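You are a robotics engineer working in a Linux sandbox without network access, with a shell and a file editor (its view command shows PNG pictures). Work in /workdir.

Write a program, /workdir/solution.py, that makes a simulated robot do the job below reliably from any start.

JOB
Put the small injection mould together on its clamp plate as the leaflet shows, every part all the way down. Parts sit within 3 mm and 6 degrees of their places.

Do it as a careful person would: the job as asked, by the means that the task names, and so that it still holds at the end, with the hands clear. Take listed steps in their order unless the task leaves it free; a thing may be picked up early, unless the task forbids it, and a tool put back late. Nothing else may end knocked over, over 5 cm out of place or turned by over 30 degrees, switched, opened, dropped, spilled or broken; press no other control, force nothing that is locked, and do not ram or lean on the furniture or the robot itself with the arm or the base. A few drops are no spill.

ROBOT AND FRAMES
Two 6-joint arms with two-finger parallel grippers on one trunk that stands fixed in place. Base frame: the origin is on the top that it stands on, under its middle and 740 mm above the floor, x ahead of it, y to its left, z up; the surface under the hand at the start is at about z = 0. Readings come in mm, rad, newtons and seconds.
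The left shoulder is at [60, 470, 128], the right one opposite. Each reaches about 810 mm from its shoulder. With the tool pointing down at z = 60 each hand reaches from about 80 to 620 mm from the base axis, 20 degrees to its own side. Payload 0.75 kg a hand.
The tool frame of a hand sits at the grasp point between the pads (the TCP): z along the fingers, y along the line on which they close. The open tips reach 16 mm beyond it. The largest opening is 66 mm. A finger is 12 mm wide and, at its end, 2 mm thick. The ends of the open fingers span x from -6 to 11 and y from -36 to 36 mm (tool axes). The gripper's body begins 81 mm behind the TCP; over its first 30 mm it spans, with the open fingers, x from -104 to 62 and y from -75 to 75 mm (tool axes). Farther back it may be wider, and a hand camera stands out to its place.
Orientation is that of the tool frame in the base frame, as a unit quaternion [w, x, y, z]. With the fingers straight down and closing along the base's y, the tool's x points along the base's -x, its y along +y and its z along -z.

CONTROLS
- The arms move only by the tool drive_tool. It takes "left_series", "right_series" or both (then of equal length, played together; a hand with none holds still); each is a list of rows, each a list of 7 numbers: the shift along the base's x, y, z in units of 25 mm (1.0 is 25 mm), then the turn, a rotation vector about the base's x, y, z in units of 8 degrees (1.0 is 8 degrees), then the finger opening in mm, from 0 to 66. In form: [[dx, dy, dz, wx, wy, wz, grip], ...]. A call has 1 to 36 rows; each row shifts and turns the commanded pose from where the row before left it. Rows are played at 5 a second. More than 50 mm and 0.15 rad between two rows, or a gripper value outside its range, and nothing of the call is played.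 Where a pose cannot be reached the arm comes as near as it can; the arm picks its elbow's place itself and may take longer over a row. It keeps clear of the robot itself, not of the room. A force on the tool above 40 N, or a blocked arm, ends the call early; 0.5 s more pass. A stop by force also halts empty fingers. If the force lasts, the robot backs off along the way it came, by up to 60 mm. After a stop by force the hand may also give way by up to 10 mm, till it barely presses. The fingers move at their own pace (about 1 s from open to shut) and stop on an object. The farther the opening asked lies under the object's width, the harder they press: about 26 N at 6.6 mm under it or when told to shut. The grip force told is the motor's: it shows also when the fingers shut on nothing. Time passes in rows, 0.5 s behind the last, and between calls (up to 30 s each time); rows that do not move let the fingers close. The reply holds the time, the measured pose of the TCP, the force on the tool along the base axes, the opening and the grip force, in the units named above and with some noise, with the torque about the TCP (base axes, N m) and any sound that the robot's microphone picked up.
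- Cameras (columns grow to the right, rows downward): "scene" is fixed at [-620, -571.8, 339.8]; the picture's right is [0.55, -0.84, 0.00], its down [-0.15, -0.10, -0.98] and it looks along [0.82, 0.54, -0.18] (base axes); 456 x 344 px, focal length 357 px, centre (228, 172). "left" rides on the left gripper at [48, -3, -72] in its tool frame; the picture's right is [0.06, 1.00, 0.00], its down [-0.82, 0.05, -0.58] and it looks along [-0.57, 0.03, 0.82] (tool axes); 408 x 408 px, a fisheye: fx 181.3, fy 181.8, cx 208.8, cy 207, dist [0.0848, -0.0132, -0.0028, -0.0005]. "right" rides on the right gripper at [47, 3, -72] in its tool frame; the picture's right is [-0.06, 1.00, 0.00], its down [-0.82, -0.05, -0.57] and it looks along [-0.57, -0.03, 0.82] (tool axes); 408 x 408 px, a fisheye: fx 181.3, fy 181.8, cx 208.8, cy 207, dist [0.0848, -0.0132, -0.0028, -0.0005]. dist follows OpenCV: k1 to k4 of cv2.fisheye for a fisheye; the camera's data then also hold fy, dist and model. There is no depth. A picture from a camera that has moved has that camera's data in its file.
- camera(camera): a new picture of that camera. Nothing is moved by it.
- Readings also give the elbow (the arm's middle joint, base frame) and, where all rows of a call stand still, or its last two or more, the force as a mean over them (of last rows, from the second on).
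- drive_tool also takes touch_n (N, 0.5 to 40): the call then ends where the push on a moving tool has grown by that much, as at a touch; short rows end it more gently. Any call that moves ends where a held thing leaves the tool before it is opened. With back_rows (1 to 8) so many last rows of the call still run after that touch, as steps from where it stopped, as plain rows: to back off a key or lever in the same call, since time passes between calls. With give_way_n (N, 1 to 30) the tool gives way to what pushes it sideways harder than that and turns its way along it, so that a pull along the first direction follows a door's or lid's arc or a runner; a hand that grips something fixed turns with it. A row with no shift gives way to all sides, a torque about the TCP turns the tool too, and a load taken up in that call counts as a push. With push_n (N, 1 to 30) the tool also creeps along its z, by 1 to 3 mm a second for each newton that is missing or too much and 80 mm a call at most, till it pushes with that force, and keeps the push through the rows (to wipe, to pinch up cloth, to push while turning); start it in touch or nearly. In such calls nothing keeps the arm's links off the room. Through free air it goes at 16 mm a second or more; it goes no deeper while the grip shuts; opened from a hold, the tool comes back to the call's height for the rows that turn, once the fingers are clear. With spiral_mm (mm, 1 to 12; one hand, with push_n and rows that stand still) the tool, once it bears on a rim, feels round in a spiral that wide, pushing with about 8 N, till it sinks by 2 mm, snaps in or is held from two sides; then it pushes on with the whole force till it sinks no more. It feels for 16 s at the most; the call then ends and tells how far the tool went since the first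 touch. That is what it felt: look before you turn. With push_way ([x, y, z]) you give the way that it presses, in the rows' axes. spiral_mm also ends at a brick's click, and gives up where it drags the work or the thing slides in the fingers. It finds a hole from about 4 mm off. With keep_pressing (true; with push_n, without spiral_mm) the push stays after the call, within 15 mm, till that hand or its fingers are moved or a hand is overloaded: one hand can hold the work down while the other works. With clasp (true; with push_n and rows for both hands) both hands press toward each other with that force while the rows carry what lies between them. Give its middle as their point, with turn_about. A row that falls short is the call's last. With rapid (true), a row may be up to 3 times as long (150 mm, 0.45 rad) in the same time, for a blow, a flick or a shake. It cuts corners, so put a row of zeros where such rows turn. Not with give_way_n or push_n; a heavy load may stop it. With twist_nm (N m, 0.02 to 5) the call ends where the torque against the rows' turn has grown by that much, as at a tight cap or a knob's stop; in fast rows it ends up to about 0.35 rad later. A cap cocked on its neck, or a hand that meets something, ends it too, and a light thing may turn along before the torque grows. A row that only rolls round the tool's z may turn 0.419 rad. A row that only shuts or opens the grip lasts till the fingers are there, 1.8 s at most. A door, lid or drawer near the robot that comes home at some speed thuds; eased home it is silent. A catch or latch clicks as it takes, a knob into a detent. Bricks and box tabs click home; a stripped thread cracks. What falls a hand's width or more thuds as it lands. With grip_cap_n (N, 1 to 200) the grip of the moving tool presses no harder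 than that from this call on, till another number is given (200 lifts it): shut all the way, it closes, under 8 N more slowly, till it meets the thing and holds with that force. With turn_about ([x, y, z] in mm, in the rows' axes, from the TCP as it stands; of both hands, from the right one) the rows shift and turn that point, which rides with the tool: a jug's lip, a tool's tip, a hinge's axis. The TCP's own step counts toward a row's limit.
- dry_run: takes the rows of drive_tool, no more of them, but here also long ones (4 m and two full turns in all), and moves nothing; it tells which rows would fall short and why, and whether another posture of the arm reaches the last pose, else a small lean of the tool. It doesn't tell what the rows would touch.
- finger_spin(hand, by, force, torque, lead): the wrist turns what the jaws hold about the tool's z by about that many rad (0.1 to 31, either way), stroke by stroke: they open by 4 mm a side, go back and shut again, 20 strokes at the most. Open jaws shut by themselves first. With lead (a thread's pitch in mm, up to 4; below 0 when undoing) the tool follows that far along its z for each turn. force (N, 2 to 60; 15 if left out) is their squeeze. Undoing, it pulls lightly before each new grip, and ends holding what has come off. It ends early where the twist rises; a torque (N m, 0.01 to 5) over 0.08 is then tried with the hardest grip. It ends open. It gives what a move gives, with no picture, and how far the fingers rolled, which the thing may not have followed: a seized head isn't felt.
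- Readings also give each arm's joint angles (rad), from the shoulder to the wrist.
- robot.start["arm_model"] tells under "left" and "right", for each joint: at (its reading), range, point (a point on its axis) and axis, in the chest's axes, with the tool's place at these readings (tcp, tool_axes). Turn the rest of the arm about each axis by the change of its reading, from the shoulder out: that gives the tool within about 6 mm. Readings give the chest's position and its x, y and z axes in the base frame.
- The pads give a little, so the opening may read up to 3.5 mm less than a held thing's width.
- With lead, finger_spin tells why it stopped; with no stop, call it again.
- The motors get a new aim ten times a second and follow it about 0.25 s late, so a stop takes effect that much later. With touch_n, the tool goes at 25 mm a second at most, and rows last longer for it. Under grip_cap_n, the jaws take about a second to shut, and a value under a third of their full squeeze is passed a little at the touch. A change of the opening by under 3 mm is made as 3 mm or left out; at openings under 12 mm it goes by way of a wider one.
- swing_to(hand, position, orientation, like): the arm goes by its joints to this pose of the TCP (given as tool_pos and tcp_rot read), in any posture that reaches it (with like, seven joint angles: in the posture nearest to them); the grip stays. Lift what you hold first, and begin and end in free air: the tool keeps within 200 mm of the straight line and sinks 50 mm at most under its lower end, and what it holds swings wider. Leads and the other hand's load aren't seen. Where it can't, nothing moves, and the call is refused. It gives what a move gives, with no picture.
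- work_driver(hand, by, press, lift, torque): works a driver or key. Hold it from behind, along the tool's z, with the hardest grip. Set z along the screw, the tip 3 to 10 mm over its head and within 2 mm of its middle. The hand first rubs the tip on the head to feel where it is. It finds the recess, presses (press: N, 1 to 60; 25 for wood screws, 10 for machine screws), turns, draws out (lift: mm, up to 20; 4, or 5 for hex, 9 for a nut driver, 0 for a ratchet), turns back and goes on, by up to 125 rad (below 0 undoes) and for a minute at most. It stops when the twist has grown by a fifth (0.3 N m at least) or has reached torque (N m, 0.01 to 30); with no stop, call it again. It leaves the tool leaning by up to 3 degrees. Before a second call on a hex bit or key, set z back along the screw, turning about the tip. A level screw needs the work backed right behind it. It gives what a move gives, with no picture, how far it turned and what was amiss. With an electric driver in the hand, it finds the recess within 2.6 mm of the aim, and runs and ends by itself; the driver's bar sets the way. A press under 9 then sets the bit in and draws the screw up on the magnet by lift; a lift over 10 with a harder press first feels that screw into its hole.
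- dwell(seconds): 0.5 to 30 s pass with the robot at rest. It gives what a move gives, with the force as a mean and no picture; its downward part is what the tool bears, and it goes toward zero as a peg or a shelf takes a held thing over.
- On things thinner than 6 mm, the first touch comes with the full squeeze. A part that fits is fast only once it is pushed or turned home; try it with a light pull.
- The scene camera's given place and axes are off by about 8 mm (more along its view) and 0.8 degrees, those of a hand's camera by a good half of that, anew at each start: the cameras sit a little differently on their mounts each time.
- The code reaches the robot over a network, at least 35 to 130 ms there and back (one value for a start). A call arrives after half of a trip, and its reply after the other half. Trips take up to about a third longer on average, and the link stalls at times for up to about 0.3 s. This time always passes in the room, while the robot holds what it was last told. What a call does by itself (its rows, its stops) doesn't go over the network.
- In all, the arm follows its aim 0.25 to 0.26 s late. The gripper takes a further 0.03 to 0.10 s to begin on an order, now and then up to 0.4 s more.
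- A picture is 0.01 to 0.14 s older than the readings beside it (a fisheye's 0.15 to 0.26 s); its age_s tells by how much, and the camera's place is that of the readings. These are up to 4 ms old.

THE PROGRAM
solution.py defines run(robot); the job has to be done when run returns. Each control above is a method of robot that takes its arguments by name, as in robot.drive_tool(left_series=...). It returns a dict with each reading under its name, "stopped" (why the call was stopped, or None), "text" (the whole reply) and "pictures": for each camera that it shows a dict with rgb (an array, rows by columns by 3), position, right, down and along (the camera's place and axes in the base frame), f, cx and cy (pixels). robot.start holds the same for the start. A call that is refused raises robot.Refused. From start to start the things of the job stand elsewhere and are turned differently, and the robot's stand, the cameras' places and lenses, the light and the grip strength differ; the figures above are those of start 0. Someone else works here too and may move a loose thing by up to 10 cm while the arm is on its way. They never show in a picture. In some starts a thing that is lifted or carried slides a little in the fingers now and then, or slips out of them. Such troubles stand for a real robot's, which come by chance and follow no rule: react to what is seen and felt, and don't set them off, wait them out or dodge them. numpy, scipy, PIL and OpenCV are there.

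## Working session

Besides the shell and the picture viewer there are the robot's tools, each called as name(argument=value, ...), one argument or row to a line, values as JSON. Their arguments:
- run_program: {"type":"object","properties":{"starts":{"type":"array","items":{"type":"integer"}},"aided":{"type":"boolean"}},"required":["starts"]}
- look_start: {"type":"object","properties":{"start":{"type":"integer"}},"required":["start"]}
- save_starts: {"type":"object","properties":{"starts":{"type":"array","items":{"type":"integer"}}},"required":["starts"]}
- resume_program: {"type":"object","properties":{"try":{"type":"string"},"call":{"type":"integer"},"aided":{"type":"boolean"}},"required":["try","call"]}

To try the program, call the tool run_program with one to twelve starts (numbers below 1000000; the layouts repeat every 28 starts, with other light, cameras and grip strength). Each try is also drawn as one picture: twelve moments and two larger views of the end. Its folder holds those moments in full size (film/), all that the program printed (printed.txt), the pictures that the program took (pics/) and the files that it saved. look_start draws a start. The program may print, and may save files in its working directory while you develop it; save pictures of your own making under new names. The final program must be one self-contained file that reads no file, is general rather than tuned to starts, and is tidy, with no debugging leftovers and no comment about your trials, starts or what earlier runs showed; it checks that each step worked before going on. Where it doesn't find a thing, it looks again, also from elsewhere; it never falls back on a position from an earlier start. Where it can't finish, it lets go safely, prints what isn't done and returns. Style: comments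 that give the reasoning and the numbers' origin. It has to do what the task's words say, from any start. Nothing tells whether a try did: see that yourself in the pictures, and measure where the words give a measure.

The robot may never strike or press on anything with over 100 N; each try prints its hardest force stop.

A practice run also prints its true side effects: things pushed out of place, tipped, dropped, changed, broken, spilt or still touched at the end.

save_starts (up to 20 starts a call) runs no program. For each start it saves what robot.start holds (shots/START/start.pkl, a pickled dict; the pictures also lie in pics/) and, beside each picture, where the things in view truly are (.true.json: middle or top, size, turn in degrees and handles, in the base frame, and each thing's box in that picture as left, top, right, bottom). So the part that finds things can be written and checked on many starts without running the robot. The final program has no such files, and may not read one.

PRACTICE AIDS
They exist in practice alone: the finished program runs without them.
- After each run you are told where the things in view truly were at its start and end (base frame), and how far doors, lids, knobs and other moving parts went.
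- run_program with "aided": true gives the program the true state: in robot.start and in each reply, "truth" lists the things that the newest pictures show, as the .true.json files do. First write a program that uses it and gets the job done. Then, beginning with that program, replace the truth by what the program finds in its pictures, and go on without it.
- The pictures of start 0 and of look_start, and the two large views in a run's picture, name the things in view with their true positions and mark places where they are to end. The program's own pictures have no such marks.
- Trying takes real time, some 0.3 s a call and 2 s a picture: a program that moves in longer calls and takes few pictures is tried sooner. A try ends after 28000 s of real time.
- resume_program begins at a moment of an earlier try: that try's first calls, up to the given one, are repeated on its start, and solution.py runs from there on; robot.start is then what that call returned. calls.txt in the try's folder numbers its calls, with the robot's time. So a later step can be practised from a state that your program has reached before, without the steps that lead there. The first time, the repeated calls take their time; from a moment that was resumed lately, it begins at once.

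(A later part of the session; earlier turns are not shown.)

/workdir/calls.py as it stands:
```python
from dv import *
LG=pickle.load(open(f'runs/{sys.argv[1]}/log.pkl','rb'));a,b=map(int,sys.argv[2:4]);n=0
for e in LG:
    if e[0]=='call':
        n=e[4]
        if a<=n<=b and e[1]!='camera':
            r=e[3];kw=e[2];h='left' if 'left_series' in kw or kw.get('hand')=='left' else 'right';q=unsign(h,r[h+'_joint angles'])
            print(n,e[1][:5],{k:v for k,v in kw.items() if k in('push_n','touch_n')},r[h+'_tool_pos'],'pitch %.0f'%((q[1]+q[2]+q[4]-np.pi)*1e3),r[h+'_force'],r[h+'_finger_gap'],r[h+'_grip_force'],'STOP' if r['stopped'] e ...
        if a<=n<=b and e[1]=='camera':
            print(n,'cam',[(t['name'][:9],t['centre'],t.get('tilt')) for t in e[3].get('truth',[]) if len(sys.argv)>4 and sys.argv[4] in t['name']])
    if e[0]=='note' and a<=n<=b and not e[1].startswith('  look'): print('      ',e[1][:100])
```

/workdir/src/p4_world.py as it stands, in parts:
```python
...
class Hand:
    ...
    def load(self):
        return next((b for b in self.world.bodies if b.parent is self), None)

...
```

run_program(
  starts=[100,101,102,103,104,105,106,107,108,109,110,111],
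  aided=true,
)

```text
start 100: the program ran to its end; ended at 752 s after 351 calls; force stops 1, the hardest at 40 N; side effects: none; picture: runs/022_start100/film.png
truly, at the start (base frame, mm): mould clamp plate middle [128.0, 112.0, 54.0], turned -87.0 degrees; spacer block middle [3.0, 174.0, 22.0], turned -79.0 degrees; spacer block middle [42.0, 309.0, 22.0], turned -78.0 degrees; ejector pin plate middle [119.0, 291.0, 39.0], turned -95.0 degrees; return spring middle [57.0, -128.0, 31.0], turned -95.0 degrees; return spring middle [53.0, -166.0, 31.0], turned -95.0 degrees; core plate middle [204.0, 326.0, 10.0], turned -90.0 degrees; core insert middle [118.0, -32.0, 12.0], turned -96.0 degrees; core insert middle [0.0, -97.0, 12.0], turned -93.0 degrees; cavity plate middle [217.0, -91.0, 11.0], turned -129.0 degrees; sprue bush middle [50.0, -208.0, 30.0], turned -95.0 degrees; locating ring middle [127.0, -248.0, 6.0], turned -71.0 degrees; mould leaflet middle [460.0, 155.0, 133.0], turned -95.0 degrees; brass bush middle [554.0, -491.0, 15.0], turned 0.0 degrees; brass bush middle [554.0, -411.0, 15.0], turned 0.0 degrees; brass bush middle [606.0, -412.0, 15.0], turned 0.0 degrees
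truly, at the end (base frame, mm): mould clamp plate middle [127.0, 113.0, 54.0], turned -87.0 degrees; spacer block middle [124.0, 175.0, 38.0], turned -87.0 degrees; spacer block middle [130.0, 51.0, 38.0], turned -87.0 degrees; ejector pin plate middle [128.0, 113.0, 55.0], turned 93.0 degrees; core plate middle [127.0, 113.0, 70.0], turned -87.0 degrees; core insert middle [127.0, 132.0, 82.0], turned -94.0 degrees; core insert middle [128.0, 92.0, 82.0], turned -112.0 degrees; cavity plate middle [128.0, 113.0, 91.0], turned -87.0 degrees; sprue bush middle [127.0, 113.0, 98.0], turned -104.0 degrees; locating ring middle [128.0, 113.0, 108.0], turned -64.0 degrees; mould leaflet middle [460.0, 155.0, 133.0], turned -95.0 degrees

start 101: the program ran to its end; ended at 744 s after 347 calls; force stops 1, the hardest at 40 N; side effects: none; picture: runs/022_start101/film.png
truly, at the start (base frame, mm): mould clamp plate middle [163.0, 16.0, 54.0], turned -95.0 degrees; spacer block middle [21.0, 121.0, 22.0], turned -127.0 degrees; spacer block middle [11.0, 259.0, 22.0], turned -63.0 degrees; ejector pin plate middle [105.0, 217.0, 39.0], turned -107.0 degrees; return spring middle [36.0, -154.0, 31.0], turned -93.0 degrees; return spring middle [34.0, -192.0, 31.0], turned -93.0 degrees; core plate middle [226.0, 211.0, 10.0], turned -71.0 degrees; core insert middle [132.0, -163.0, 12.0], turned -90.0 degrees; core insert middle [243.0, -90.0, 12.0], turned -126.0 degrees; cavity plate middle [218.0, -264.0, 11.0], turned -85.0 degrees; sprue bush middle [32.0, -234.0, 30.0], turned -93.0 degrees; locating ring middle [137.0, -321.0, 6.0], turned -84.0 degrees; mould leaflet middle [430.0, 117.0, 133.0], turned -93.0 degrees; parts block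 middle [34.0, -196.0, 13.0], turned -93.0 degrees
truly, at the end (base frame, mm): mould clamp plate middle [162.0, 13.0, 54.0], turned -95.0 degrees; spacer block middle [157.0, -49.0, 38.0], turned -95.0 degrees; spacer block middle [167.0, 75.0, 38.0], turned -95.0 degrees; ejector pin plate middle [162.0, 13.0, 55.0], turned -95.0 degrees; return spring middle [158.0, -24.0, 45.0], turned -99.0 degrees; core plate middle [162.0, 13.0, 70.0], turned -95.0 degrees; core insert middle [160.0, -7.0, 82.0], turned -121.0 degrees; core insert middle [163.0, 33.0, 82.0], turned -133.0 degrees; cavity plate middle [162.0, 13.0, 91.0], turned -95.0 degrees; sprue bush middle [162.0, 13.0, 98.0], turned -96.0 degrees; locating ring middle [162.0, 13.0, 108.0], turned -89.0 degrees; mould leaflet middle [430.0, 117.0, 133.0], turned -93.0 degrees; parts block middle [35.0, -198.0, 13.0], turned -93.0 degrees

start 102: the program ran to its end; ended at 782 s after 361 calls; force stops 0; side effects: none; picture: runs/022_start102/film.png
truly, at the start (base frame, mm): mould clamp plate middle [156.0, 4.0, 54.0], turned -69.0 degrees; spacer block middle [17.0, 81.0, 22.0], turned -100.0 degrees; spacer block middle [34.0, 221.0, 22.0], turned -94.0 degrees; ejector pin plate middle [124.0, 225.0, 39.0], turned -82.0 degrees; return spring middle [9.0, -234.0, 31.0], turned -101.0 degrees; return spring middle [2.0, -271.0, 31.0], turned -101.0 degrees; core plate middle [247.0, 224.0, 10.0], turned -67.0 degrees; core insert middle [168.0, -139.0, 12.0], turned -96.0 degrees; core insert middle [-13.0, -179.0, 12.0], turned -81.0 degrees; cavity plate middle [243.0, -324.0, 11.0], turned -90.0 degrees; sprue bush middle [-6.0, -312.0, 30.0], turned -101.0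 degrees; locating ring middle [96.0, -312.0, 6.0], turned -101.0 degrees; mould leaflet middle [469.0, -4.0, 133.0], turned -100.0 degrees; parts bin middle [630.0, 490.0, 60.0], turned -89.0 degrees
truly, at the end (base frame, mm): mould clamp plate middle [155.0, 0.0, 54.0], turned -69.0 degrees; spacer block middle [177.0, -57.0, 38.0], turned -69.0 degrees; spacer block middle [133.0, 58.0, 38.0], turned -69.0 degrees; ejector pin plate middle [155.0, 0.0, 55.0], turned -69.0 degrees; core plate middle [155.0, 0.0, 70.0], turned -69.0 degrees; core insert middle [162.0, -19.0, 82.0], turned -77.0 degrees; cavity plate middle [155.0, 0.0, 91.0], turned -69.0 degrees; sprue bush middle [155.0, -1.0, 98.0], turned -99.0 degrees; locating ring middle [155.0, 0.0, 108.0], turned -96.0 degrees; parts block middle [2.0, -275.0, 13.0], turned -101.0 degrees

start 103: the program ran to its end; ended at 855 s after 417 calls; force stops 7, the hardest at 45 N; side effects: none; picture: runs/022_start103/film.png
truly, at the start (base frame, mm): mould clamp plate middle [131.0, 63.0, 54.0], turned -110.0 degrees; spacer block middle [79.0, 211.0, 22.0], turned -60.0 degrees; spacer block middle [-23.0, 250.0, 22.0], turned -88.0 degrees; ejector pin plate middle [153.0, 307.0, 39.0], turned -64.0 degrees; return spring middle [37.0, -154.0, 31.0], turned -115.0 degrees; return spring middle [21.0, -189.0, 31.0], turned -115.0 degrees; core plate middle [259.0, 268.0, 10.0], turned -83.0 degrees; core insert middle [235.0, -13.0, 12.0], turned -110.0 degrees; core insert middle [172.0, -187.0, 12.0], turned -68.0 degrees; cavity plate middle [261.0, -212.0, 11.0], turned -85.0 degrees; sprue bush middle [4.0, -227.0, 30.0], turned -115.0 degrees; locating ring middle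 [164.0, -250.0, 6.0], turned -109.0 degrees; mould leaflet middle [471.0, 114.0, 133.0], turned -103.0 degrees; sensor cover middle [559.0, 561.0, 25.0], turned -89.0 degrees; brass bush middle [554.0, -491.0, 15.0], turned 0.0 degrees; brass bush middle [554.0, -448.0, 15.0], turned 0.0 degrees
truly, at the end (base frame, mm): mould clamp plate middle [130.0, 62.0, 54.0], turned -109.0 degrees; spacer block middle [110.0, 4.0, 38.0], turned -109.0 degrees; spacer block middle [151.0, 120.0, 38.0], turned -110.0 degrees; ejector pin plate middle [130.0, 62.0, 55.0], turned -110.0 degrees; core plate middle [131.0, 62.0, 70.0], turned -109.0 degrees; core insert middle [138.0, 81.0, 82.0], turned -103.0 degrees; cavity plate middle [130.0, 62.0, 91.0], turned -109.0 degrees; sprue bush middle [130.0, 62.0, 98.0], turned -122.0 degrees; locating ring middle [130.0, 62.0, 108.0], turned -115.0 degrees; brass bush middle [606.0, -412.0, 15.0], turned 0.0 degrees

start 104: the program ran to its end; ended at 702 s after 347 calls; force stops 1, the hardest at 40 N; side effects: none; picture: runs/022_start104/film.png
truly, at the start (base frame, mm): mould clamp plate middle [155.0, 54.0, 54.0], turned -108.0 degrees; spacer block middle [14.0, 142.0, 22.0], turned -113.0 degrees; spacer block middle [58.0, 268.0, 22.0], turned -89.0 degrees; ejector pin plate middle [169.0, 340.0, 39.0], turned -73.0 degrees; return spring middle [34.0, -114.0, 31.0], turned -83.0 degrees; return spring middle [38.0, -152.0, 31.0], turned -83.0 degrees; core plate middle [272.0, 271.0, 10.0], turned -98.0 degrees; core insert middle [130.0, -107.0, 12.0], turned -117.0 degrees; core insert middle [165.0, -158.0, 12.0], turned -107.0 degrees; cavity plate middle [271.0, -168.0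, 11.0], turned -103.0 degrees; sprue bush middle [44.0, -193.0, 30.0], turned -83.0 degrees; locating ring middle [142.0, -241.0, 6.0], turned -119.0 degrees; mould leaflet middle [450.0, 115.0, 133.0], turned -91.0 degrees; brass bush middle [554.0, -448.0, 15.0], turned 0.0 degrees; brass bush middle [554.0, -411.0, 15.0], turned 0.0 degrees; brass bush middle [606.0, -412.0, 15.0], turned 0.0 degrees
truly, at the end (base frame, mm): mould clamp plate middle [154.0, 51.0, 54.0], turned -108.0 degrees; spacer block middle [174.0, 110.0, 38.0], turned -109.0 degrees; spacer block middle [135.0, -8.0, 38.0], turned -108.0 degrees; ejector pin plate middle [154.0, 51.0, 55.0], turned -108.0 degrees; core plate middle [154.0, 51.0, 70.0], turned -108.0 degrees; core insert middle [160.0, 70.0, 82.0], turned -131.0 degrees; core insert middle [147.0, 32.0, 82.0], turned -130.0 degrees; cavity plate middle [154.0, 51.0, 91.0], turned -108.0 degrees; sprue bush middle [154.0, 50.0, 98.0], turned -79.0 degrees; locating ring middle [154.0, 50.0, 108.0], turned -124.0 degrees

start 105: the program ran to its end; ended at 738 s after 343 calls; force stops 1, the hardest at 40 N; side effects: none; picture: runs/022_start105/film.png
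truly, at the start (base frame, mm): mould clamp plate middle [115.0, 51.0, 54.0], turned -85.0 degrees; spacer block middle [-71.0, 177.0, 22.0], turned -103.0 degrees; spacer block middle [-37.0, 227.0, 22.0], turned -91.0 degrees; ejector pin plate middle [44.0, 253.0, 39.0], turned -81.0 degrees; return spring middle [-6.0, -92.0, 31.0], turned -115.0 degrees; return spring middle [-22.0, -127.0, 31.0], turned -115.0 degrees; core plate middle [201.0, 283.0, 10.0], turned -81.0 degrees; core insert middle [66.0, -101.0, 12.0], turned -96.0 degrees; core insert middle [59.0, -164.0, 12.0], turned -101.0 degrees; cavity plate middle [155.0, -146.0, 11.0], turned -71.0 degrees; sprue bush middle [-40.0, -165.0, 30.0], turned -115.0 degrees; locating ring middle [41.0, -317.0, 6.0], turned -82.0 degrees; mould leaflet middle [380.0, 116.0, 133.0], turned -85.0 degrees; brass bush middle [504.0, -461.0, 15.0], turned 0.0 degrees; brass bush middle [504.0, -498.0, 15.0], turned 0.0 degrees; brass bush middle [504.0, -541.0, 15.0], turned 0.0 degrees
truly, at the end (base frame, mm): mould clamp plate middle [115.0, 49.0, 54.0], turned -85.0 degrees; spacer block middle [120.0, -13.0, 38.0], turned -85.0 degrees; spacer block middle [109.0, 111.0, 38.0], turned -85.0 degrees; ejector pin plate middle [115.0, 49.0, 55.0], turned -85.0 degrees; return spring middle [117.0, 11.0, 45.0], turned 11.0 degrees; core plate middle [115.0, 48.0, 70.0], turned -85.0 degrees; cavity plate middle [115.0, 49.0, 91.0], turned -85.0 degrees; locating ring middle [115.0, 48.0, 108.0], turned -76.0 degrees; brass bush middle [504.0, -461.0, 15.0], turned 0.0 degrees; brass bush middle [504.0, -498.0, 15.0], turned 0.0 degrees; brass bush middle [556.0, -462.0, 15.0], turned 0.0 degrees; parts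 bin middle [580.0, -500.0, 60.0], turned -89.0 degrees; parts bin middle [580.0, 540.0, 60.0], turned -89.0 degrees; mould leaflet middle [380.0, 116.0, 133.0], turned -85.0 degrees

start 106: the program ran to its end; ended at 747 s after 352 calls; force stops 0; side effects: none; picture: runs/022_start106/film.png
truly, at the start (base frame, mm): mould clamp plate middle [108.0, -10.0, 54.0], turned 90.0 degrees; spacer block middle [226.0, -91.0, 22.0], turned 56.0 degrees; spacer block middle [228.0, -171.0, 22.0], turned 83.0 degrees; ejector pin plate middle [146.0, -271.0, 39.0], turned 114.0 degrees; return spring middle [221.0, 184.0, 31.0], turned 110.0 degrees; return spring middle [208.0, 220.0, 31.0], turned 110.0 degrees; core plate middle [29.0, -281.0, 10.0], turned 101.0 degrees; core insert middle [252.0, 63.0, 12.0], turned 55.0 degrees; core insert middle [107.0, 193.0, 12.0], turned 62.0 degrees; cavity plate middle [-3.0, 213.0, 11.0], turned 105.0 degrees; sprue bush middle [194.0, 259.0, 30.0], turned 110.0 degrees; locating ring middle [103.0, 289.0, 6.0], turned 92.0 degrees; parts block middle [207.0, 223.0, 13.0], turned 110.0 degrees
truly, at the end (base frame, mm): mould clamp plate middle [108.0, -11.0, 54.0], turned 90.0 degrees; spacer block middle [107.0, -73.0, 38.0], turned 90.0 degrees; spacer block middle [108.0, 52.0, 38.0], turned 90.0 degrees; ejector pin plate middle [108.0, -10.0, 55.0], turned 89.0 degrees; return spring middle [107.0, -48.0, 45.0], turned 104.0 degrees; core plate middle [107.0, -10.0, 70.0], turned 90.0 degrees; cavity plate middle [108.0, -10.0, 91.0], turned 90.0 degrees; sprue bush middle [108.0, -10.0, 98.0], turned 103.0 degrees; locating ring middle [108.0, -10.0, 108.0], turned 92.0 degrees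; parts block middle [205.0, 222.0, 13.0], turned 109.0 degrees

start 107: the program ran to its end; ended at 738 s after 351 calls; force stops 1, the hardest at 40 N; side effects: none; picture: runs/022_start107/film.png
truly, at the start (base frame, mm): mould clamp plate middle [115.0, 8.0, 54.0], turned 89.0 degrees; spacer block middle [143.0, -144.0, 22.0], turned 97.0 degrees; spacer block middle [236.0, -242.0, 22.0], turned 101.0 degrees; ejector pin plate middle [119.0, -278.0, 39.0], turned 91.0 degrees; return spring middle [259.0, 139.0, 31.0], turned 105.0 degrees; return spring middle [249.0, 176.0, 31.0], turned 105.0 degrees; core plate middle [19.0, -257.0, 10.0], turned 73.0 degrees; core insert middle [221.0, 9.0, 12.0], turned 93.0 degrees; core insert middle [97.0, 142.0, 12.0], turned 93.0 degrees; cavity plate middle [20.0, 209.0, 11.0], turned 105.0 degrees; sprue bush middle [238.0, 216.0, 30.0], turned 105.0 degrees; locating ring middle [207.0, 317.0, 6.0], turned 75.0 degrees; parts block middle [248.0, 180.0, 13.0], turned 105.0 degrees
truly, at the end (base frame, mm): mould clamp plate middle [114.0, 9.0, 54.0], turned 90.0 degrees; spacer block middle [115.0, 71.0, 38.0], turned 89.0 degrees; spacer block middle [114.0, -53.0, 38.0], turned 90.0 degrees; ejector pin plate middle [114.0, 9.0, 55.0], turned 89.0 degrees; core plate middle [114.0, 9.0, 70.0], turned 90.0 degrees; cavity plate middle [114.0, 9.0, 91.0], turned 90.0 degrees; sprue bush middle [114.0, 9.0, 98.0], turned 107.0 degrees; locating ring middle [113.0, 10.0, 108.0], turned 75.0 degrees; parts block middle [246.0, 181.0, 13.0], turned 104.0 degrees

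start 108: the program ran to its end; ended at 774 s after 359 calls; force stops 1, the hardest at 40 N; side effects: none; picture: runs/022_start108/film.png
truly, at the start (base frame, mm): mould clamp plate middle [160.0, -102.0, 54.0], turned 64.0 degrees; spacer block middle [250.0, -246.0, 22.0], turned 106.0 degrees; spacer block middle [259.0, -323.0, 22.0], turned 103.0 degrees; ejector pin plate middle [130.0, -290.0, 39.0], turned 81.0 degrees; return spring middle [313.0, 74.0, 31.0], turned 123.0 degrees; return spring middle [292.0, 106.0, 31.0], turned 123.0 degrees; core plate middle [23.0, -252.0, 10.0], turned 84.0 degrees; core insert middle [279.0, 14.0, 12.0], turned 100.0 degrees; core insert middle [124.0, 158.0, 12.0], turned 95.0 degrees; cavity plate middle [38.0, 185.0, 11.0], turned 78.0 degrees; sprue bush middle [269.0, 141.0, 30.0], turned 123.0 degrees; locating ring middle [249.0, 276.0, 6.0], turned 65.0 degrees
truly, at the end (base frame, mm): mould clamp plate middle [159.0, -103.0, 54.0], turned 64.0 degrees; spacer block middle [186.0, -47.0, 38.0], turned 64.0 degrees; spacer block middle [132.0, -159.0, 38.0], turned 64.0 degrees; ejector pin plate middle [159.0, -103.0, 55.0], turned 64.0 degrees; return spring middle [142.0, -136.0, 45.0], turned 144.0 degrees; return spring middle [176.0, -69.0, 45.0], turned 99.0 degrees; core plate middle [159.0, -103.0, 70.0], turned 64.0 degrees; cavity plate middle [159.0, -103.0, 91.0], turned 64.0 degrees; sprue bush middle [159.0, -103.0, 98.0], turned 106.0 degrees; locating ring middle [159.0, -103.0, 108.0], turned 52.0 degrees

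start 109: the program ran to its end; ended at 726 s after 337 calls; force stops 1, the hardest at 40 N; side effects: none; picture: runs/022_start109/film.png
truly, at the start (base frame, mm): mould clamp plate middle [101.0, -29.0, 54.0], turned 90.0 degrees; spacer block middle [239.0, -63.0, 22.0], turned 79.0 degrees; spacer block middle [206.0, -135.0, 22.0], turned 129.0 degrees; ejector pin plate middle [117.0, -192.0, 39.0], turned 93.0 degrees; return spring middle [239.0, 70.0, 31.0], turned 69.0 degrees; return spring middle [253.0, 106.0, 31.0], turned 69.0 degrees; core plate middle [3.0, -281.0, 10.0], turned 81.0 degrees; core insert middle [174.0, 123.0, 12.0], turned 76.0 degrees; core insert middle [98.0, 202.0, 12.0], turned 62.0 degrees; cavity plate middle [3.0, 178.0, 11.0], turned 66.0 degrees; sprue bush middle [268.0, 145.0, 30.0], turned 69.0 degrees; locating ring middle [129.0, 328.0, 6.0], turned 64.0 degrees
truly, at the end (base frame, mm): mould clamp plate middle [101.0, -28.0, 54.0], turned 90.0 degrees; spacer block middle [101.0, 34.0, 38.0], turned 90.0 degrees; spacer block middle [100.0, -90.0, 38.0], turned 90.0 degrees; ejector pin plate middle [101.0, -28.0, 55.0], turned -90.0 degrees; return spring middle [101.0, 10.0, 45.0], turned 59.0 degrees; core plate middle [101.0, -28.0, 70.0], turned 90.0 degrees; cavity plate middle [101.0, -28.0, 91.0], turned 90.0 degrees; sprue bush middle [101.0, -27.0, 98.0], turned 77.0 degrees; locating ring middle [100.0, -27.0, 108.0], turned 61.0 degrees

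start 110: the program ran to its end; ended at 702 s after 343 calls; force stops 0; side effects: none; picture: runs/022_start110/film.png
truly, at the start (base frame, mm): mould clamp plate middle [119.0, -13.0, 54.0], turned 99.0 degrees; spacer block middle [130.0, -149.0, 22.0], turned 99.0 degrees; spacer block middle [261.0, -177.0, 22.0], turned 94.0 degrees; ejector pin plate middle [107.0, -296.0, 39.0], turned 103.0 degrees; return spring middle [207.0, 238.0, 31.0], turned 54.0 degrees; return spring middle [230.0, 269.0, 31.0], turned 54.0 degrees; core plate middle [26.0, -251.0, 10.0], turned 91.0 degrees; core insert middle [229.0, 44.0, 12.0], turned 105.0 degrees; core insert middle [98.0, 141.0, 12.0], turned 69.0 degrees; cavity plate middle [0.0, 177.0, 11.0], turned 74.0 degrees; sprue bush middle [254.0, 302.0, 30.0], turned 54.0 degrees; locating ring middle [113.0, 302.0, 6.0], turned 112.0 degrees; parts block middle [232.0, 272.0, 13.0], turned 54.0 degrees
truly, at the end (base frame, mm): mould clamp plate middle [119.0, -12.0, 54.0], turned 99.0 degrees; spacer block middle [109.0, 49.0, 38.0], turned 99.0 degrees; spacer block middle [129.0, -73.0, 38.0], turned 98.0 degrees; ejector pin plate middle [119.0, -12.0, 55.0], turned 98.0 degrees; core plate middle [118.0, -12.0, 70.0], turned 99.0 degrees; cavity plate middle [119.0, -12.0, 91.0], turned 99.0 degrees; sprue bush middle [119.0, -12.0, 98.0], turned 55.0 degrees; locating ring middle [119.0, -12.0, 108.0], turned 106.0 degrees; parts block middle [231.0, 272.0, 13.0], turned 54.0 degrees

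start 111: the program ran to its end; ended at 735 s after 353 calls; force stops 1, the hardest at 40 N; side effects: none; picture: runs/022_start111/film.png
truly, at the start (base frame, mm): mould clamp plate middle [171.0, 35.0, 54.0], turned -76.0 degrees; spacer block middle [60.0, 95.0, 22.0], turned -105.0 degrees; spacer block middle [14.0, 296.0, 22.0], turned -62.0 degrees; ejector pin plate middle [132.0, 290.0, 39.0], turned -72.0 degrees; return spring middle [47.0, -174.0, 31.0], turned -83.0 degrees; return spring middle [51.0, -212.0, 31.0], turned -83.0 degrees; core plate middle [240.0, 307.0, 10.0], turned -109.0 degrees; core insert middle [168.0, -120.0, 12.0], turned -69.0 degrees; cavity plate middle [274.0, -222.0, 11.0], turned -92.0 degrees; sprue bush middle [56.0, -253.0, 30.0], turned -83.0 degrees; locating ring middle [188.0, -185.0, 6.0], turned -68.0 degrees; sensor cover middle [559.0, 511.0, 25.0], turned -89.0 degrees; sensor cover middle [557.0, 571.0, 25.0], turned -89.0 degrees; sensor cover middle [630.0, 511.0, 25.0], turned -93.0 degrees; brass bush middle [554.0, -461.0, 15.0], turned 0.0 degrees; brass bush middle [554.0, -498.0, 15.0], turned 0.0 degrees
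truly, at the end (base frame, mm): mould clamp plate middle [170.0, 33.0, 54.0], turned -76.0 degrees; spacer block middle [185.0, -27.0, 38.0], turned -76.0 degrees; spacer block middle [155.0, 93.0, 38.0], turned -76.0 degrees; ejector pin plate middle [169.0, 33.0, 55.0], turned -76.0 degrees; return spring middle [178.0, -4.0, 45.0], turned -91.0 degrees; core plate middle [169.0, 33.0, 70.0], turned -76.0 degrees; core insert middle [165.0, 52.0, 82.0], turned -83.0 degrees; core insert middle [174.0, 13.0, 82.0], turned 7.0 degrees; cavity plate middle [170.0, 33.0, 91.0], turned -76.0 degrees; sprue bush middle [169.0, 33.0, 98.0], turned -92.0 degrees; locating ring middle [169.0, 33.0, 108.0], turned -67.0 degrees; parts block middle [52.0, -215.0, 13.0], turned -84.0 degrees
```

```bash
cd /workdir && python3 sm.py 022 | grep -E "==|corein|FAILED|SLIP|REFUSED|Trace" | cut -c1-230; cat runs/022*/printed.txt | head
```

```text
== 022_start100
corein l0 | FAILED the core insert is not where it was
corein l0 | FAILED the core insert is not where it was
corein l0 pk(-0,1,-2) V73 m0.4/8 e-7 l9.6 p2.6 v(-0.0,0.1,0.2;1.2;83)
corein r16 pk(1,-0,-1) V72 m0.5/6 e-8 l11.5 p3.9 v(0.1,-0.0,0.3;1.1;83)
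== 022_start101
corein r0 pk(2,-0,0) V82 m0.7/10 e-11 l8.7 p-0.4 v(-0.1,0.1,-1.1;0.4;79)
corein r0 pk(1,1,1) V78 m0.2/6 e-6 l7.1 p-1.6 v(0.1,-0.1,1.0;1.8;78)
== 022_start102
ejecpi l0 | FAILED the ejector pin plate is not where it was
corein r0 pk(0,1,-0) V84 m0.1/8 e-4 e-10 l8.0 p1.5 v(0.1,0.0,-0.4;0.5;69)
corein r8 pk(0,1,1) V85 m0.4/7 e-7 l9.2 p0.1 v(0.1,-0.0,-1.2;0.5;90)
== 022_start103
corein l0 pk(1,-1,0) V76 m0.3/8 e-8 l8.5 !229F p1.1 v(0.1,0.0,-1.1;0.2;92)
corein r0 pk(2,-1,-0) V63 m0.3/10 e-11 l8.4 p1.4 v(0.0,-0.1,-0.7;0.6;68)
== 022_start104
corein r8 pk(1,1,0) V91 m0.3/11 e-6 l8.8 p1.6 v(0.1,-0.2,-0.8;1.0;78)
corein r0 pk(3,1,2) V68 m0.2/5 e-6 l7.7 p-1.6 v(-0.0,-0.2,0.2;1.1;83)
sprubu r8 | FAILED the sprue bush is not where it was
sprubu r8 | FAILED the sprue bush is not where it was
== 022_start105
corein r8 pk(3,-1,-0) V82 m0.1/6 e-11 l9.6 p2.0 v(-0.0,-0.1,0.4;1.4;75)
corein r0 pk(-1,0,-0) V71 m0.2/10 e-8 l8.4 p0.9 v(-0.0,-0.1,-1.2;0.9;84)
== 022_start106
corepl r0 | FAILED the core plate is not where it was
corein l0 pk(0,-0,1) V65 m0.4/5 e-8 l9.6 p0.2 v(0.0,0.1,0.3;1.1;89)
corein l0 pk(-0,-2,1) V79 m0.5/5 e-8 l9.6 p-0.0 v(0.0,0.0,0.4;0.6;69)
== 022_start107
corein r0 pk(1,-0,0) V85 m0.2/8 e-9 l6.5 p-0.7 v(0.0,-0.0,-0.5;0.3;94)
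corein l8 pk(3,-1,1) V82 m0.3/8 e-6 l8.6 p1.3 v(0.1,0.1,0.8;0.7;73)
== 022_start108
corein r8 pk(1,0,0) V94 m0.4/5 e-7 l8.1 p0.8 v(-0.1,-0.1,-1.2;0.5;92)
corein l16 pk(2,-2,1) V88 m0.2/10 e-6 l8.7 p1.0 v(-0.1,0.1,0.7;1.7;92)
== 022_start109
corein l0 pk(1,1,-1) V67 m0.5/6 e-7 l9.1 p1.1 v(0.0,0.1,0.2;1.0;86)
corein l0 pk(-1,-1,3) V84 m0.3/4 e-8 l8.2 p-2.5 v(0.0,0.1,0.0;0.6;76)
== 022_start110
corein r8 pk(0,1,1) V93 m0.2/9 e-10 l8.7 p0.5 v(0.1,-0.1,0.3;2.0;87)
corein l8 pk(1,-1,0) V84 m0.3/8 e-6 l9.0 p0.8 v(-0.0,0.1,-1.3;1.0;78)
cavipl l0 | FAILED the cavity plate is not where it was
== 022_start111
corein r8 pk(1,-1,-1) V92 m0.4/5 e-8 l8.4 p1.5 v(-0.1,-0.1,0.3;1.2;85)
corein r8 pk(-2,-0,1) V85 m0.5/6 e-6 l18.3 p-3.6 v(0.0,0.1,-0.7;0.5;92)
```

```bash
cd /workdir && python3 sm.py 022_start103 | cut -c1-420; python3 sm.py 022 | grep -vE "corein|sprubu" | grep -E " p[0-9-]+\.[0-9] v.* p|!|lT?[3-9]\.|lT?[0-9][0-9]\.|e-?[0-9]+ m" | cut -c1-200; grep -h "held" runs/022*/notes.txt | awk '{print}' | wc -l
```

```text
== 022_start103
ejecpi l0 pk(-2,-1,1) V56[8,-30] m0.3/6 e-6 l0.6 p0.6 v(0.2,0.1,0.0;0.1;87)
retusp r16 pk(1,-1,-1) V81 m0.4/7 e-2 e-3 V83 m0.1/8 e-3 e-3 V82 m0.6/9 e-3 e-12 l-2.8 p-2.8 v(0.3,0.1,0.7;1.2;95)
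retusp r0 pk(-1,-2,1) V64 m0.1/8 e-8 l-0.2 p-0.2 v(0.6,0.1,2.2;0.8;92)
spacbl l0 pk(-0,-1,1) V54[-9,-0] m0.5/6 e-6 l0.4 p0.4 v(0.0,0.1,0.5;0.0;88)
spacbl l0 pk(-1,1,0) V90 m0.2/4 e-9 l0.4 p0.4 v(-0.1,-0.0,1.3;0.0;91)
corepl l0 pk(-0,-1,1) V67[17,-30] m0.5/7 e-9 l1.0 p1.0 v(0.3,-0.1,1.4;0.0;89)
corein l0 pk(1,-1,0) V76 m0.3/8 e-8 l8.5 !229F p1.1 v(0.1,0.0,-1.1;0.2;92)
corein r0 pk(2,-1,-0) V63 m0.3/10 e-11 l8.4 p1.4 v(0.0,-0.1,-0.7;0.6;68)
cavipl r8 pk(-0,1,-1) V55[-15,0] m0.3/3 e-7 l1.3 p1.3 v(0.1,-0.1,1.3;0.1;90)
sprubu r8 pk(-1,-0,1) V79 m0.3/9 e-3 e-4 V79 m0.5/9 e-4 e-4 V80 m0.2/12 e-4 e-6 l13.0 p18.0 p95.4 !357F p93.1 p93.2 !368F !370F !373F p92.1 p91.5 !383F !385F p81.6 v(0.1,-0.2,-2.3;2.4;79)
locari r8 pk(-1,2,0) V69 m0.3/8 e-12 l-0.3 p-0.3 v(0.0,0.2,-0.5;0.0;81)
spacbl r8 pk(1,0,1) V66 m0.5/5 e-6 l3.3 p2.9 v(-0.0,0.1,0.3;0.1;66)
486
```

```bash
cd /workdir && python3 - <<'E'
from dv import *
for run,n in (('018_start3',None),('019_start57',326)):
    L=pickle.load(open(f'runs/{run}/log.pkl','rb'))
    for i,e in enumerate(L):
        if e[0]=='call' and 'left the tool' in str(e[3]['stopped'])+e[3]['text']:
            print(run,e[4],len(e[2].get('left_series') or e[2].get('right_series')),e[3]['text'][-600:])
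            cs=[x for x in L[:i] if x[0]=='call'][-4:]
            for c in cs+[e]: print(c[4],c[1],c[3]['time_s'],c[3]['left_tool_pos'],c[3]['right_tool_pos'],c[3]['left_finger_gap'],c[3]['right_finger_gap'],c[3]['left_grip_force'],c[3]['right_grip_force'])
            nx=[x for x in L[i:] if x[0]=='call' and x[1]=='camera'][0]
            print([t for t in nx[3]['truth'] if 'plate' in t['name']])
E
```

```text
018_start3 176 13 _elbow: [117.0, 372.2, 412.0]
right_tool_pos: [246.7, -493.0, 287.2]
right_tcp_rot: [-0.024, -0.252, 0.967, -0.038]
right_force: [1.5, 1.0, 1.3]
right_ft_torque: [-0.03, 0.15, -0.02]
right_finger_gap: 65.6
right_grip_force: 0.2
right_joint angles: [-0.031, -0.527, 0.0, 1.868, -0.089, 1.827, -0.562]
right_elbow: [-39.2, -467.1, 417.0]
left joints allow a turn about the tool's z of: [2.094, -3.84]
chest position: [-0.1, 0.1, 128.0]
chest axes: [[1.0, 0.0, 0.0], [0.0, 1.0, 0.0], [0.0, 0.0, 1.0]]
stopped in row 7 (left hand): the held thing left the tool; the commanded pose is now the measured one
172 drive_tool 325.7 [263.7, 133.8, 40.0] [246.7, -493.0, 287.2] 65.9 65.6 0.1 0.1
173 drive_tool 327.3 [263.9, 133.2, 25.9] [246.7, -493.0, 287.2] 65.9 65.6 0.0 0.0
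174 drive_tool 328.8 [263.4, 134.5, 18.8] [246.7, -493.0, 287.2] 65.9 65.6 0.0 0.1
175 drive_tool 330.0 [263.3, 134.3, 18.8] [246.7, -493.0, 287.2] 56.0 65.6 26.7 0.0
176 drive_tool 332.4 [263.5, 132.0, 93.2] [246.7, -493.0, 287.2] 0.0 65.6 20.2 0.2
[{'name': 'mould clamp plate', 'centre': [135.0, -5.0, 54.0], 'size': [190.0, 84.0, 107.0], 'yaw': -78.0, 'tilt': 0, 'foot_top_z': [0.0, 107.0]}, {'name': 'ejector pin plate', 'centre': [135.0, -5.0, 55.0], 'size': [94.0, 52.0, 78.0], 'yaw': -78.0, 'tilt': 0, 'foot_top_z': [16.0, 94.0]}, {'name': 'core plate', 'centre': [270.0, 138.0, 10.0], 'size': [150.0, 56.0, 20.0], 'yaw': -108.0, 'tilt': 0, 'foot_top_z': [0.0, 20.0]}, {'name': 'cavity plate', 'centre': [261.0, -240.0, 11.0], 'size': [150.0, 56.0, 22.0], 'yaw': -111.0, 'tilt': 0, 'foot_top_z': [0.0, 22.0]}]
019_start57 326 19 tool_pos: [247.8, -485.0, 289.0]
right_tcp_rot: [-0.021, -0.273, 0.962, -0.018]
right_force: [0.2, 1.0, 0.8]
right_ft_torque: [0.03, 0.13, -0.01]
right_finger_gap: 65.9
right_grip_force: 0.0
right_joint angles: [-0.03, -0.52, 0.0, 1.854, -0.049, 1.838, -0.595]
right_elbow: [-36.9, -467.1, 418.2]
left joints allow a turn about the tool's z of: [2.618, -3.316]
chest position: [-0.2, 0.1, 128.0]
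chest axes: [[1.0, 0.0, 0.0], [0.0, 1.0, 0.0], [0.0, 0.0, 1.0]]
stops so far: 5, the hardest at 43 N
stopped in row 12 (left hand): the held thing left the tool; the commanded pose is now the measured one
322 drive_tool 624.3 [34.1, 270.7, 23.0] [247.8, -485.0, 289.0] 65.3 65.9 0.1 0.0
323 drive_tool 625.4 [33.8, 270.8, 22.3] [247.8, -485.0, 289.0] 55.9 65.9 22.9 0.0
324 drive_tool 629.2 [33.6, 271.8, 151.7] [247.8, -485.0, 289.0] 55.9 65.9 23.0 0.1Traceback (most recent call last):
  File "<stdin>", line 8, in <module>
KeyError: 'time_s'
```

```bash
cd /workdir && grep -n -E "PLAN|look" runs/022_start103/notes.txt | awk '/PLAN/{p=$0;getline;print p, $3}' | cut -c1-120; python3 calls.py 022_start103 52 84 spring | cut -c1-190
```

```text
5:PLAN ejector pin plate 0.00 left  pitch 0.00 at [150.43 310.33] clamp [129.2   63.59] 16
24:PLAN return spring 38.00 right  pitch 16.00 at [  22.09 -190.78] clamp [134.64  62.28] 43
66:PLAN return spring -38.00 right  pitch 0.00 at [  35.77 -157.19] clamp [133.07  60.68] 95
85:PLAN spacer block 62.00 left  pitch 0.00 at [-19.3  250.54] clamp [132.47  60.37] 126
102:PLAN spacer block -62.00 left  pitch 0.00 at [ 82.52 210.37] clamp [132.72  60.68] 154
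119:PLAN core plate 0.00 left  pitch 0.00 at [263.47 264.49] clamp [131.9   61.69] 179
136:PLAN core insert 20.00 left  pitch 0.00 at [235.91 -17.17] clamp [132.41  61.44] 203
163:PLAN core insert -20.00 right  pitch 0.00 at [ 169.8  -190.72] clamp [132.42  61.82] 239
188:PLAN cavity plate 0.00 right  pitch 8.00 at [ 259.43 -216.99] clamp [132.02  60.18] 273
205:PLAN sprue bush 0.00 right  pitch 8.00 at [   0.6  -228.26] clamp [131.94  59.57] 303
260:PLAN locating ring 0.00 right  pitch 8.00 at [ 162.08 -253.19] clamp [132.03  58.61] 393
52 cam [('return sp', [37.0, -154.0, 31.0], 0), ('return sp', [21.0, -189.0, 148.0], 0)]
           held [ 9.43  0.   32.37] [ 0.  0. -0.] gap 14.10
53 cam [('return sp', [37.0, -154.0, 31.0], 0), ('return sp', [21.0, -189.0, 148.0], 0)]
           held [ 5.3  -0.29 35.2 ] [-0.52 -1.49  0.15] gap 14.10
54 drive {} [131.2, 103.4, 167.0] pitch -297 [-0.9, -10.6, -3.1] 13.8 25.8 
       vantage 0.81 [0.61 0.94]
55 cam [('return sp', [37.0, -154.0, 31.0], 0), ('return sp', [138.0, 102.0, 143.0], 2)]
           held [ 5.3  -0.37 35.67] [ 0.09 -1.81 -0.02] gap 13.80
56 drive {} [141.9, 102.7, 167.3] pitch -300 [0.8, 4.3, 3.2] 13.8 26.1 
57 drive {} [136.9, 99.5, 169.8] pitch -306 [2.2, 12.5, 2.2] 13.8 26.5 
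58 cam [('return sp', [37.0, -154.0, 31.0], 0), ('return sp', [144.0, 98.0, 145.0], 1)]
           held [ 5.32 -0.41 35.99] [ 0.31 -1.46 -0.08] gap 13.80
59 drive {} [135.2, 98.9, 127.8] pitch -304 [1.5, 11.5, 0.1] 13.8 26.2 
60 drive {} [135.8, 98.2, 127.8] pitch -304 [0.1, 2.4, -1.1] 13.8 26.4 
61 cam [('return sp', [37.0, -154.0, 31.0], 0), ('return sp', [142.0, 96.0, 104.0], 1)]
           held [ 5.28 -0.53 36.03] [ 0.62 -1.45 -0.16] gap 13.80
       miss 0.36 height 6.79
62 drive {'touch_n': 20} [136.5, 97.9, 118.2] pitch -285 [-0.8, -4.9, 6.0] 13.8 26.0 
       engaged True -2.47
63 drive {'touch_n': 20} [136.8, 98.3, 118.1] pitch -287 [-2.0, -9.4, 6.6] 13.8 25.5 
       engaged True -2.54
64 drive {} [137.1, 97.5, 172.5] pitch -280 [-1.9, -10.6, -3.9] 13.8 25.6 
65 drive {} [136.8, 98.1, 169.8] pitch -296 [2.0, 11.1, 1.8] 13.8 26.4 
       vantage 0.83 [-0.02  0.17]
66 cam [('return sp', [37.0, -154.0, 31.0], 0), ('return sp', [144.0, 96.0, 145.0], 2)]
           held [ 5.33 -0.48 36.13] [ 0.66 -1.4  -0.18] gap 13.80
67 drive {} [138.1, 97.7, 169.4] pitch -292 [0.6, 2.8, -1.5] 13.8 25.6 
68 cam [('return sp', [37.0, -154.0, 31.0], 0), ('return sp', [145.0, 96.0, 145.0], 2)]
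           held [ 5.21 -0.46 36.32] [ 0.76 -1.48 -0.21] gap 13.80
69 drive {} [136.6, 98.0, 129.1] pitch -303 [1.1, 10.7, 1.2] 13.8 26.0 
70 cam [('return sp', [37.0, -154.0, 31.0], 0), ('return sp', [143.0, 96.0, 105.0], 1)]
           held [ 5.21 -0.49 36.31] [ 0.82 -1.57 -0.23] gap 13.80
       miss 0.13 height 7.80
71 drive {'touch_n': 20} [136.9, 97.8, 118.2] pitch -283 [-1.8, -10.0, 5.7] 13.8 25.3 
       engaged True -2.97
72 drive {'touch_n': 20} [137.2, 98.6, 118.3] pitch -285 [-2.0, -6.5, 7.8] 13.8 26.1 
       engaged True -2.95
73 drive {} [137.7, 97.8, 173.8] pitch -280 [-1.3, -11.3, -4.1] 13.8 26.1 
74 drive {} [135.6, 98.7, 169.2] pitch -290 [2.2, 12.2, 2.6] 13.8 25.5 
       vantage 0.82 [ 0.05 -0.28]
75 cam [('return sp', [37.0, -154.0, 31.0], 0), ('return sp', [142.0, 97.0, 145.0], 2)]
           held [ 5.3  -0.43 36.25] [ 0.86 -1.65 -0.25] gap 13.80
76 drive {} [135.7, 98.7, 168.9] pitch -290 [1.1, 9.3, 2.1] 13.8 26.4 
77 cam [('return sp', [37.0, -154.0, 31.0], 0), ('return sp', [142.0, 97.0, 145.0], 2)]
           held [ 5.33 -0.43 36.21] [ 0.94 -1.74 -0.27] gap 13.80
78 drive {} [136.0, 98.1, 129.3] pitch -296 [1.5, 11.2, 1.2] 13.8 26.2 
79 cam [('return sp', [37.0, -154.0, 31.0], 0), ('return sp', [143.0, 96.0, 105.0], 2)]
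           held [ 5.3  -0.45 36.26] [ 0.91 -1.71 -0.26] gap 13.80
80 drive {} [135.9, 97.6, 128.9] pitch -294 [0.5, 3.3, -2.4] 13.8 25.9 
81 drive {} [137.2, 98.4, 129.0] pitch -297 [0.3, 4.0, -0.6] 13.8 26.1 
82 drive {} [137.4, 99.0, 129.1] pitch -301 [-0.5, -1.3, -2.1] 13.8 25.7 
83 drive {} [136.8, 99.2, 130.4] pitch -300 [-0.1, 7.8, 0.6] 13.8 26.1 
84 drive {} [136.7, 97.8, 129.6] pitch -292 [0.7, 5.1, 0.9] 13.8 25.9 
```

```bash
cd /workdir && cat ov.py; sed -n 24,66p runs/022_start103/notes.txt | grep look | cut -c1-170; python3 ov.py 022_start103 53 61 -b 110,130,310,330 -s 4
```

```text
"""ov.py run n1 n2 ... [-s scale] [-b l,t,r,b] [-n (no overlay)] : overlays of the logged state on the logged pictures"""
from dv import *
import os
a=sys.argv[1:];sc=2;box=(64,20,344,260);nc=3;plain='-n' in a
if plain: a.remove('-n')
for o in ('-s','-b','-c'):
    if o in a:
        i=a.index(o);v=a[i+1];del a[i:i+2]
        if o=='-s': sc=float(v)
        elif o=='-c': nc=int(v)
        else: box=tuple(map(int,v.split(',')))
SH={s.name:s for s in (CLAMP,EJECTOR,SPRING,SPACER,CORE,INSERT,CAVITY,BUSH,RING,BLOCK)}
ims=[]
for x in a:
    if '_' in x:
        LG=pickle.load(open(f'runs/{x}/log.pkl','rb'));C={e[4]:e for e in LG if e[0]=='call'};S={e[1]:e for e in LG if e[0]=='state'};continue
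    n=int(x);_,_,h,cam,mount,gap,bodies,_,npart=S[n];M=SH['clamp plate']=Mould();M.parts+=[(s,np.array([x0,0,z0])) for s,x0,z0,_ in STEPS[:npart-1]]
    pic=Picture(C[n][3]['pictures'][h]);pic.mask_fingers(mount,gap)
    im=(255*(pic.rgb[:,:,::-1]/255)**.75)
    if not plain: im[~pic.free]=im[~pic.free]*.85+(0,0,25)
    im=cv2.resize(im.astype(np.uint8),None,fx=sc,fy=sc,interpolation=cv2.INTER_CUBIC)
    for i,(name,T,lost,seen) in enumerate(bodies):
        if T is None or plain: continue
        f=Fit.__new__(Fit);f.pose=inverse(cam)@T
        oth=[(SH[o[0]],inverse(o[1])@cam,.4) for k,o in enumerate(bodies) if k!=i and o[1] is not None and not o[2]]
        for u in in_view(pic,SH[name],f.pose,oth)[1]: cv2.circle(im,tuple(((u+.5)*sc*16-8).round().astype(int)),11,(0,0,255) if lost else (0,255,0) if seen else (0,255,255),-1,cv2.LINE_AA,4)
    im=im[int(box[1]*sc):int(box[3]*sc),int(box[0]*sc):int(box[2]*sc)].copy()
    cv2.putText(im,x,(5,18),0,.6,(255,255,255),2);ims.append(im)
if os.path.exists('v/a.png'): os.remove('v/a.png')
mont(ims,min(nc,len(ims)))
  look 43 r pabl:0.93/1.8 lori:0.84/0.7 spbu:0.77/0.7 coin:0.92/0.8 resp:0.98/2.2 resp:0.85/1.2
  look 45 r pabl:0.99/1.6 spbu:0.71/0.7 resp:0.79/0.9 resp:0.80/2.2
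  look 52 r resp?:0.71/4.5 pabl:0.99/1.1 lori:0.81/0.6 spbu:0.75/0.5 coin:0.81/0.5 resp:0.92/1.7
  look 53 r resp:0.81/1.7 pabl:0.99/1.3 lori:0.79/0.5 spbu:0.69/0.3 coin:0.66/0.5 resp:0.96/1.1
  look 55 r resp:0.79/2.2 clpl:0.90/1.1 spbl:0.74/0.8
  look 58 r resp:0.75/1.3 clpl:0.91/1.3 spbl:0.84/0.8
  look 61 r resp:0.83/1.2 clpl:0.85/1.1
  look 66 r resp:0.75/0.7 clpl:0.86/0.8 spbl:0.85/1.1
  look 68 r resp:0.76/1.0 clpl:0.89/0.4 spbl:0.87/0.9
  look 70 r resp:0.65/0.4 clpl:0.86/0.6
  look 75 r resp:0.80/0.7 clpl:0.88/0.6 spbl:0.88/1.1
  look 77 r resp:0.69/0.7 clpl:0.88/1.1 spbl:0.78/0.8
  look 79 r resp:0.67/0.4 clpl:0.90/0.5
  look 93 r clpl:0.81/1.0 coin:0.86/0.5 resp:0.95/1.4
```

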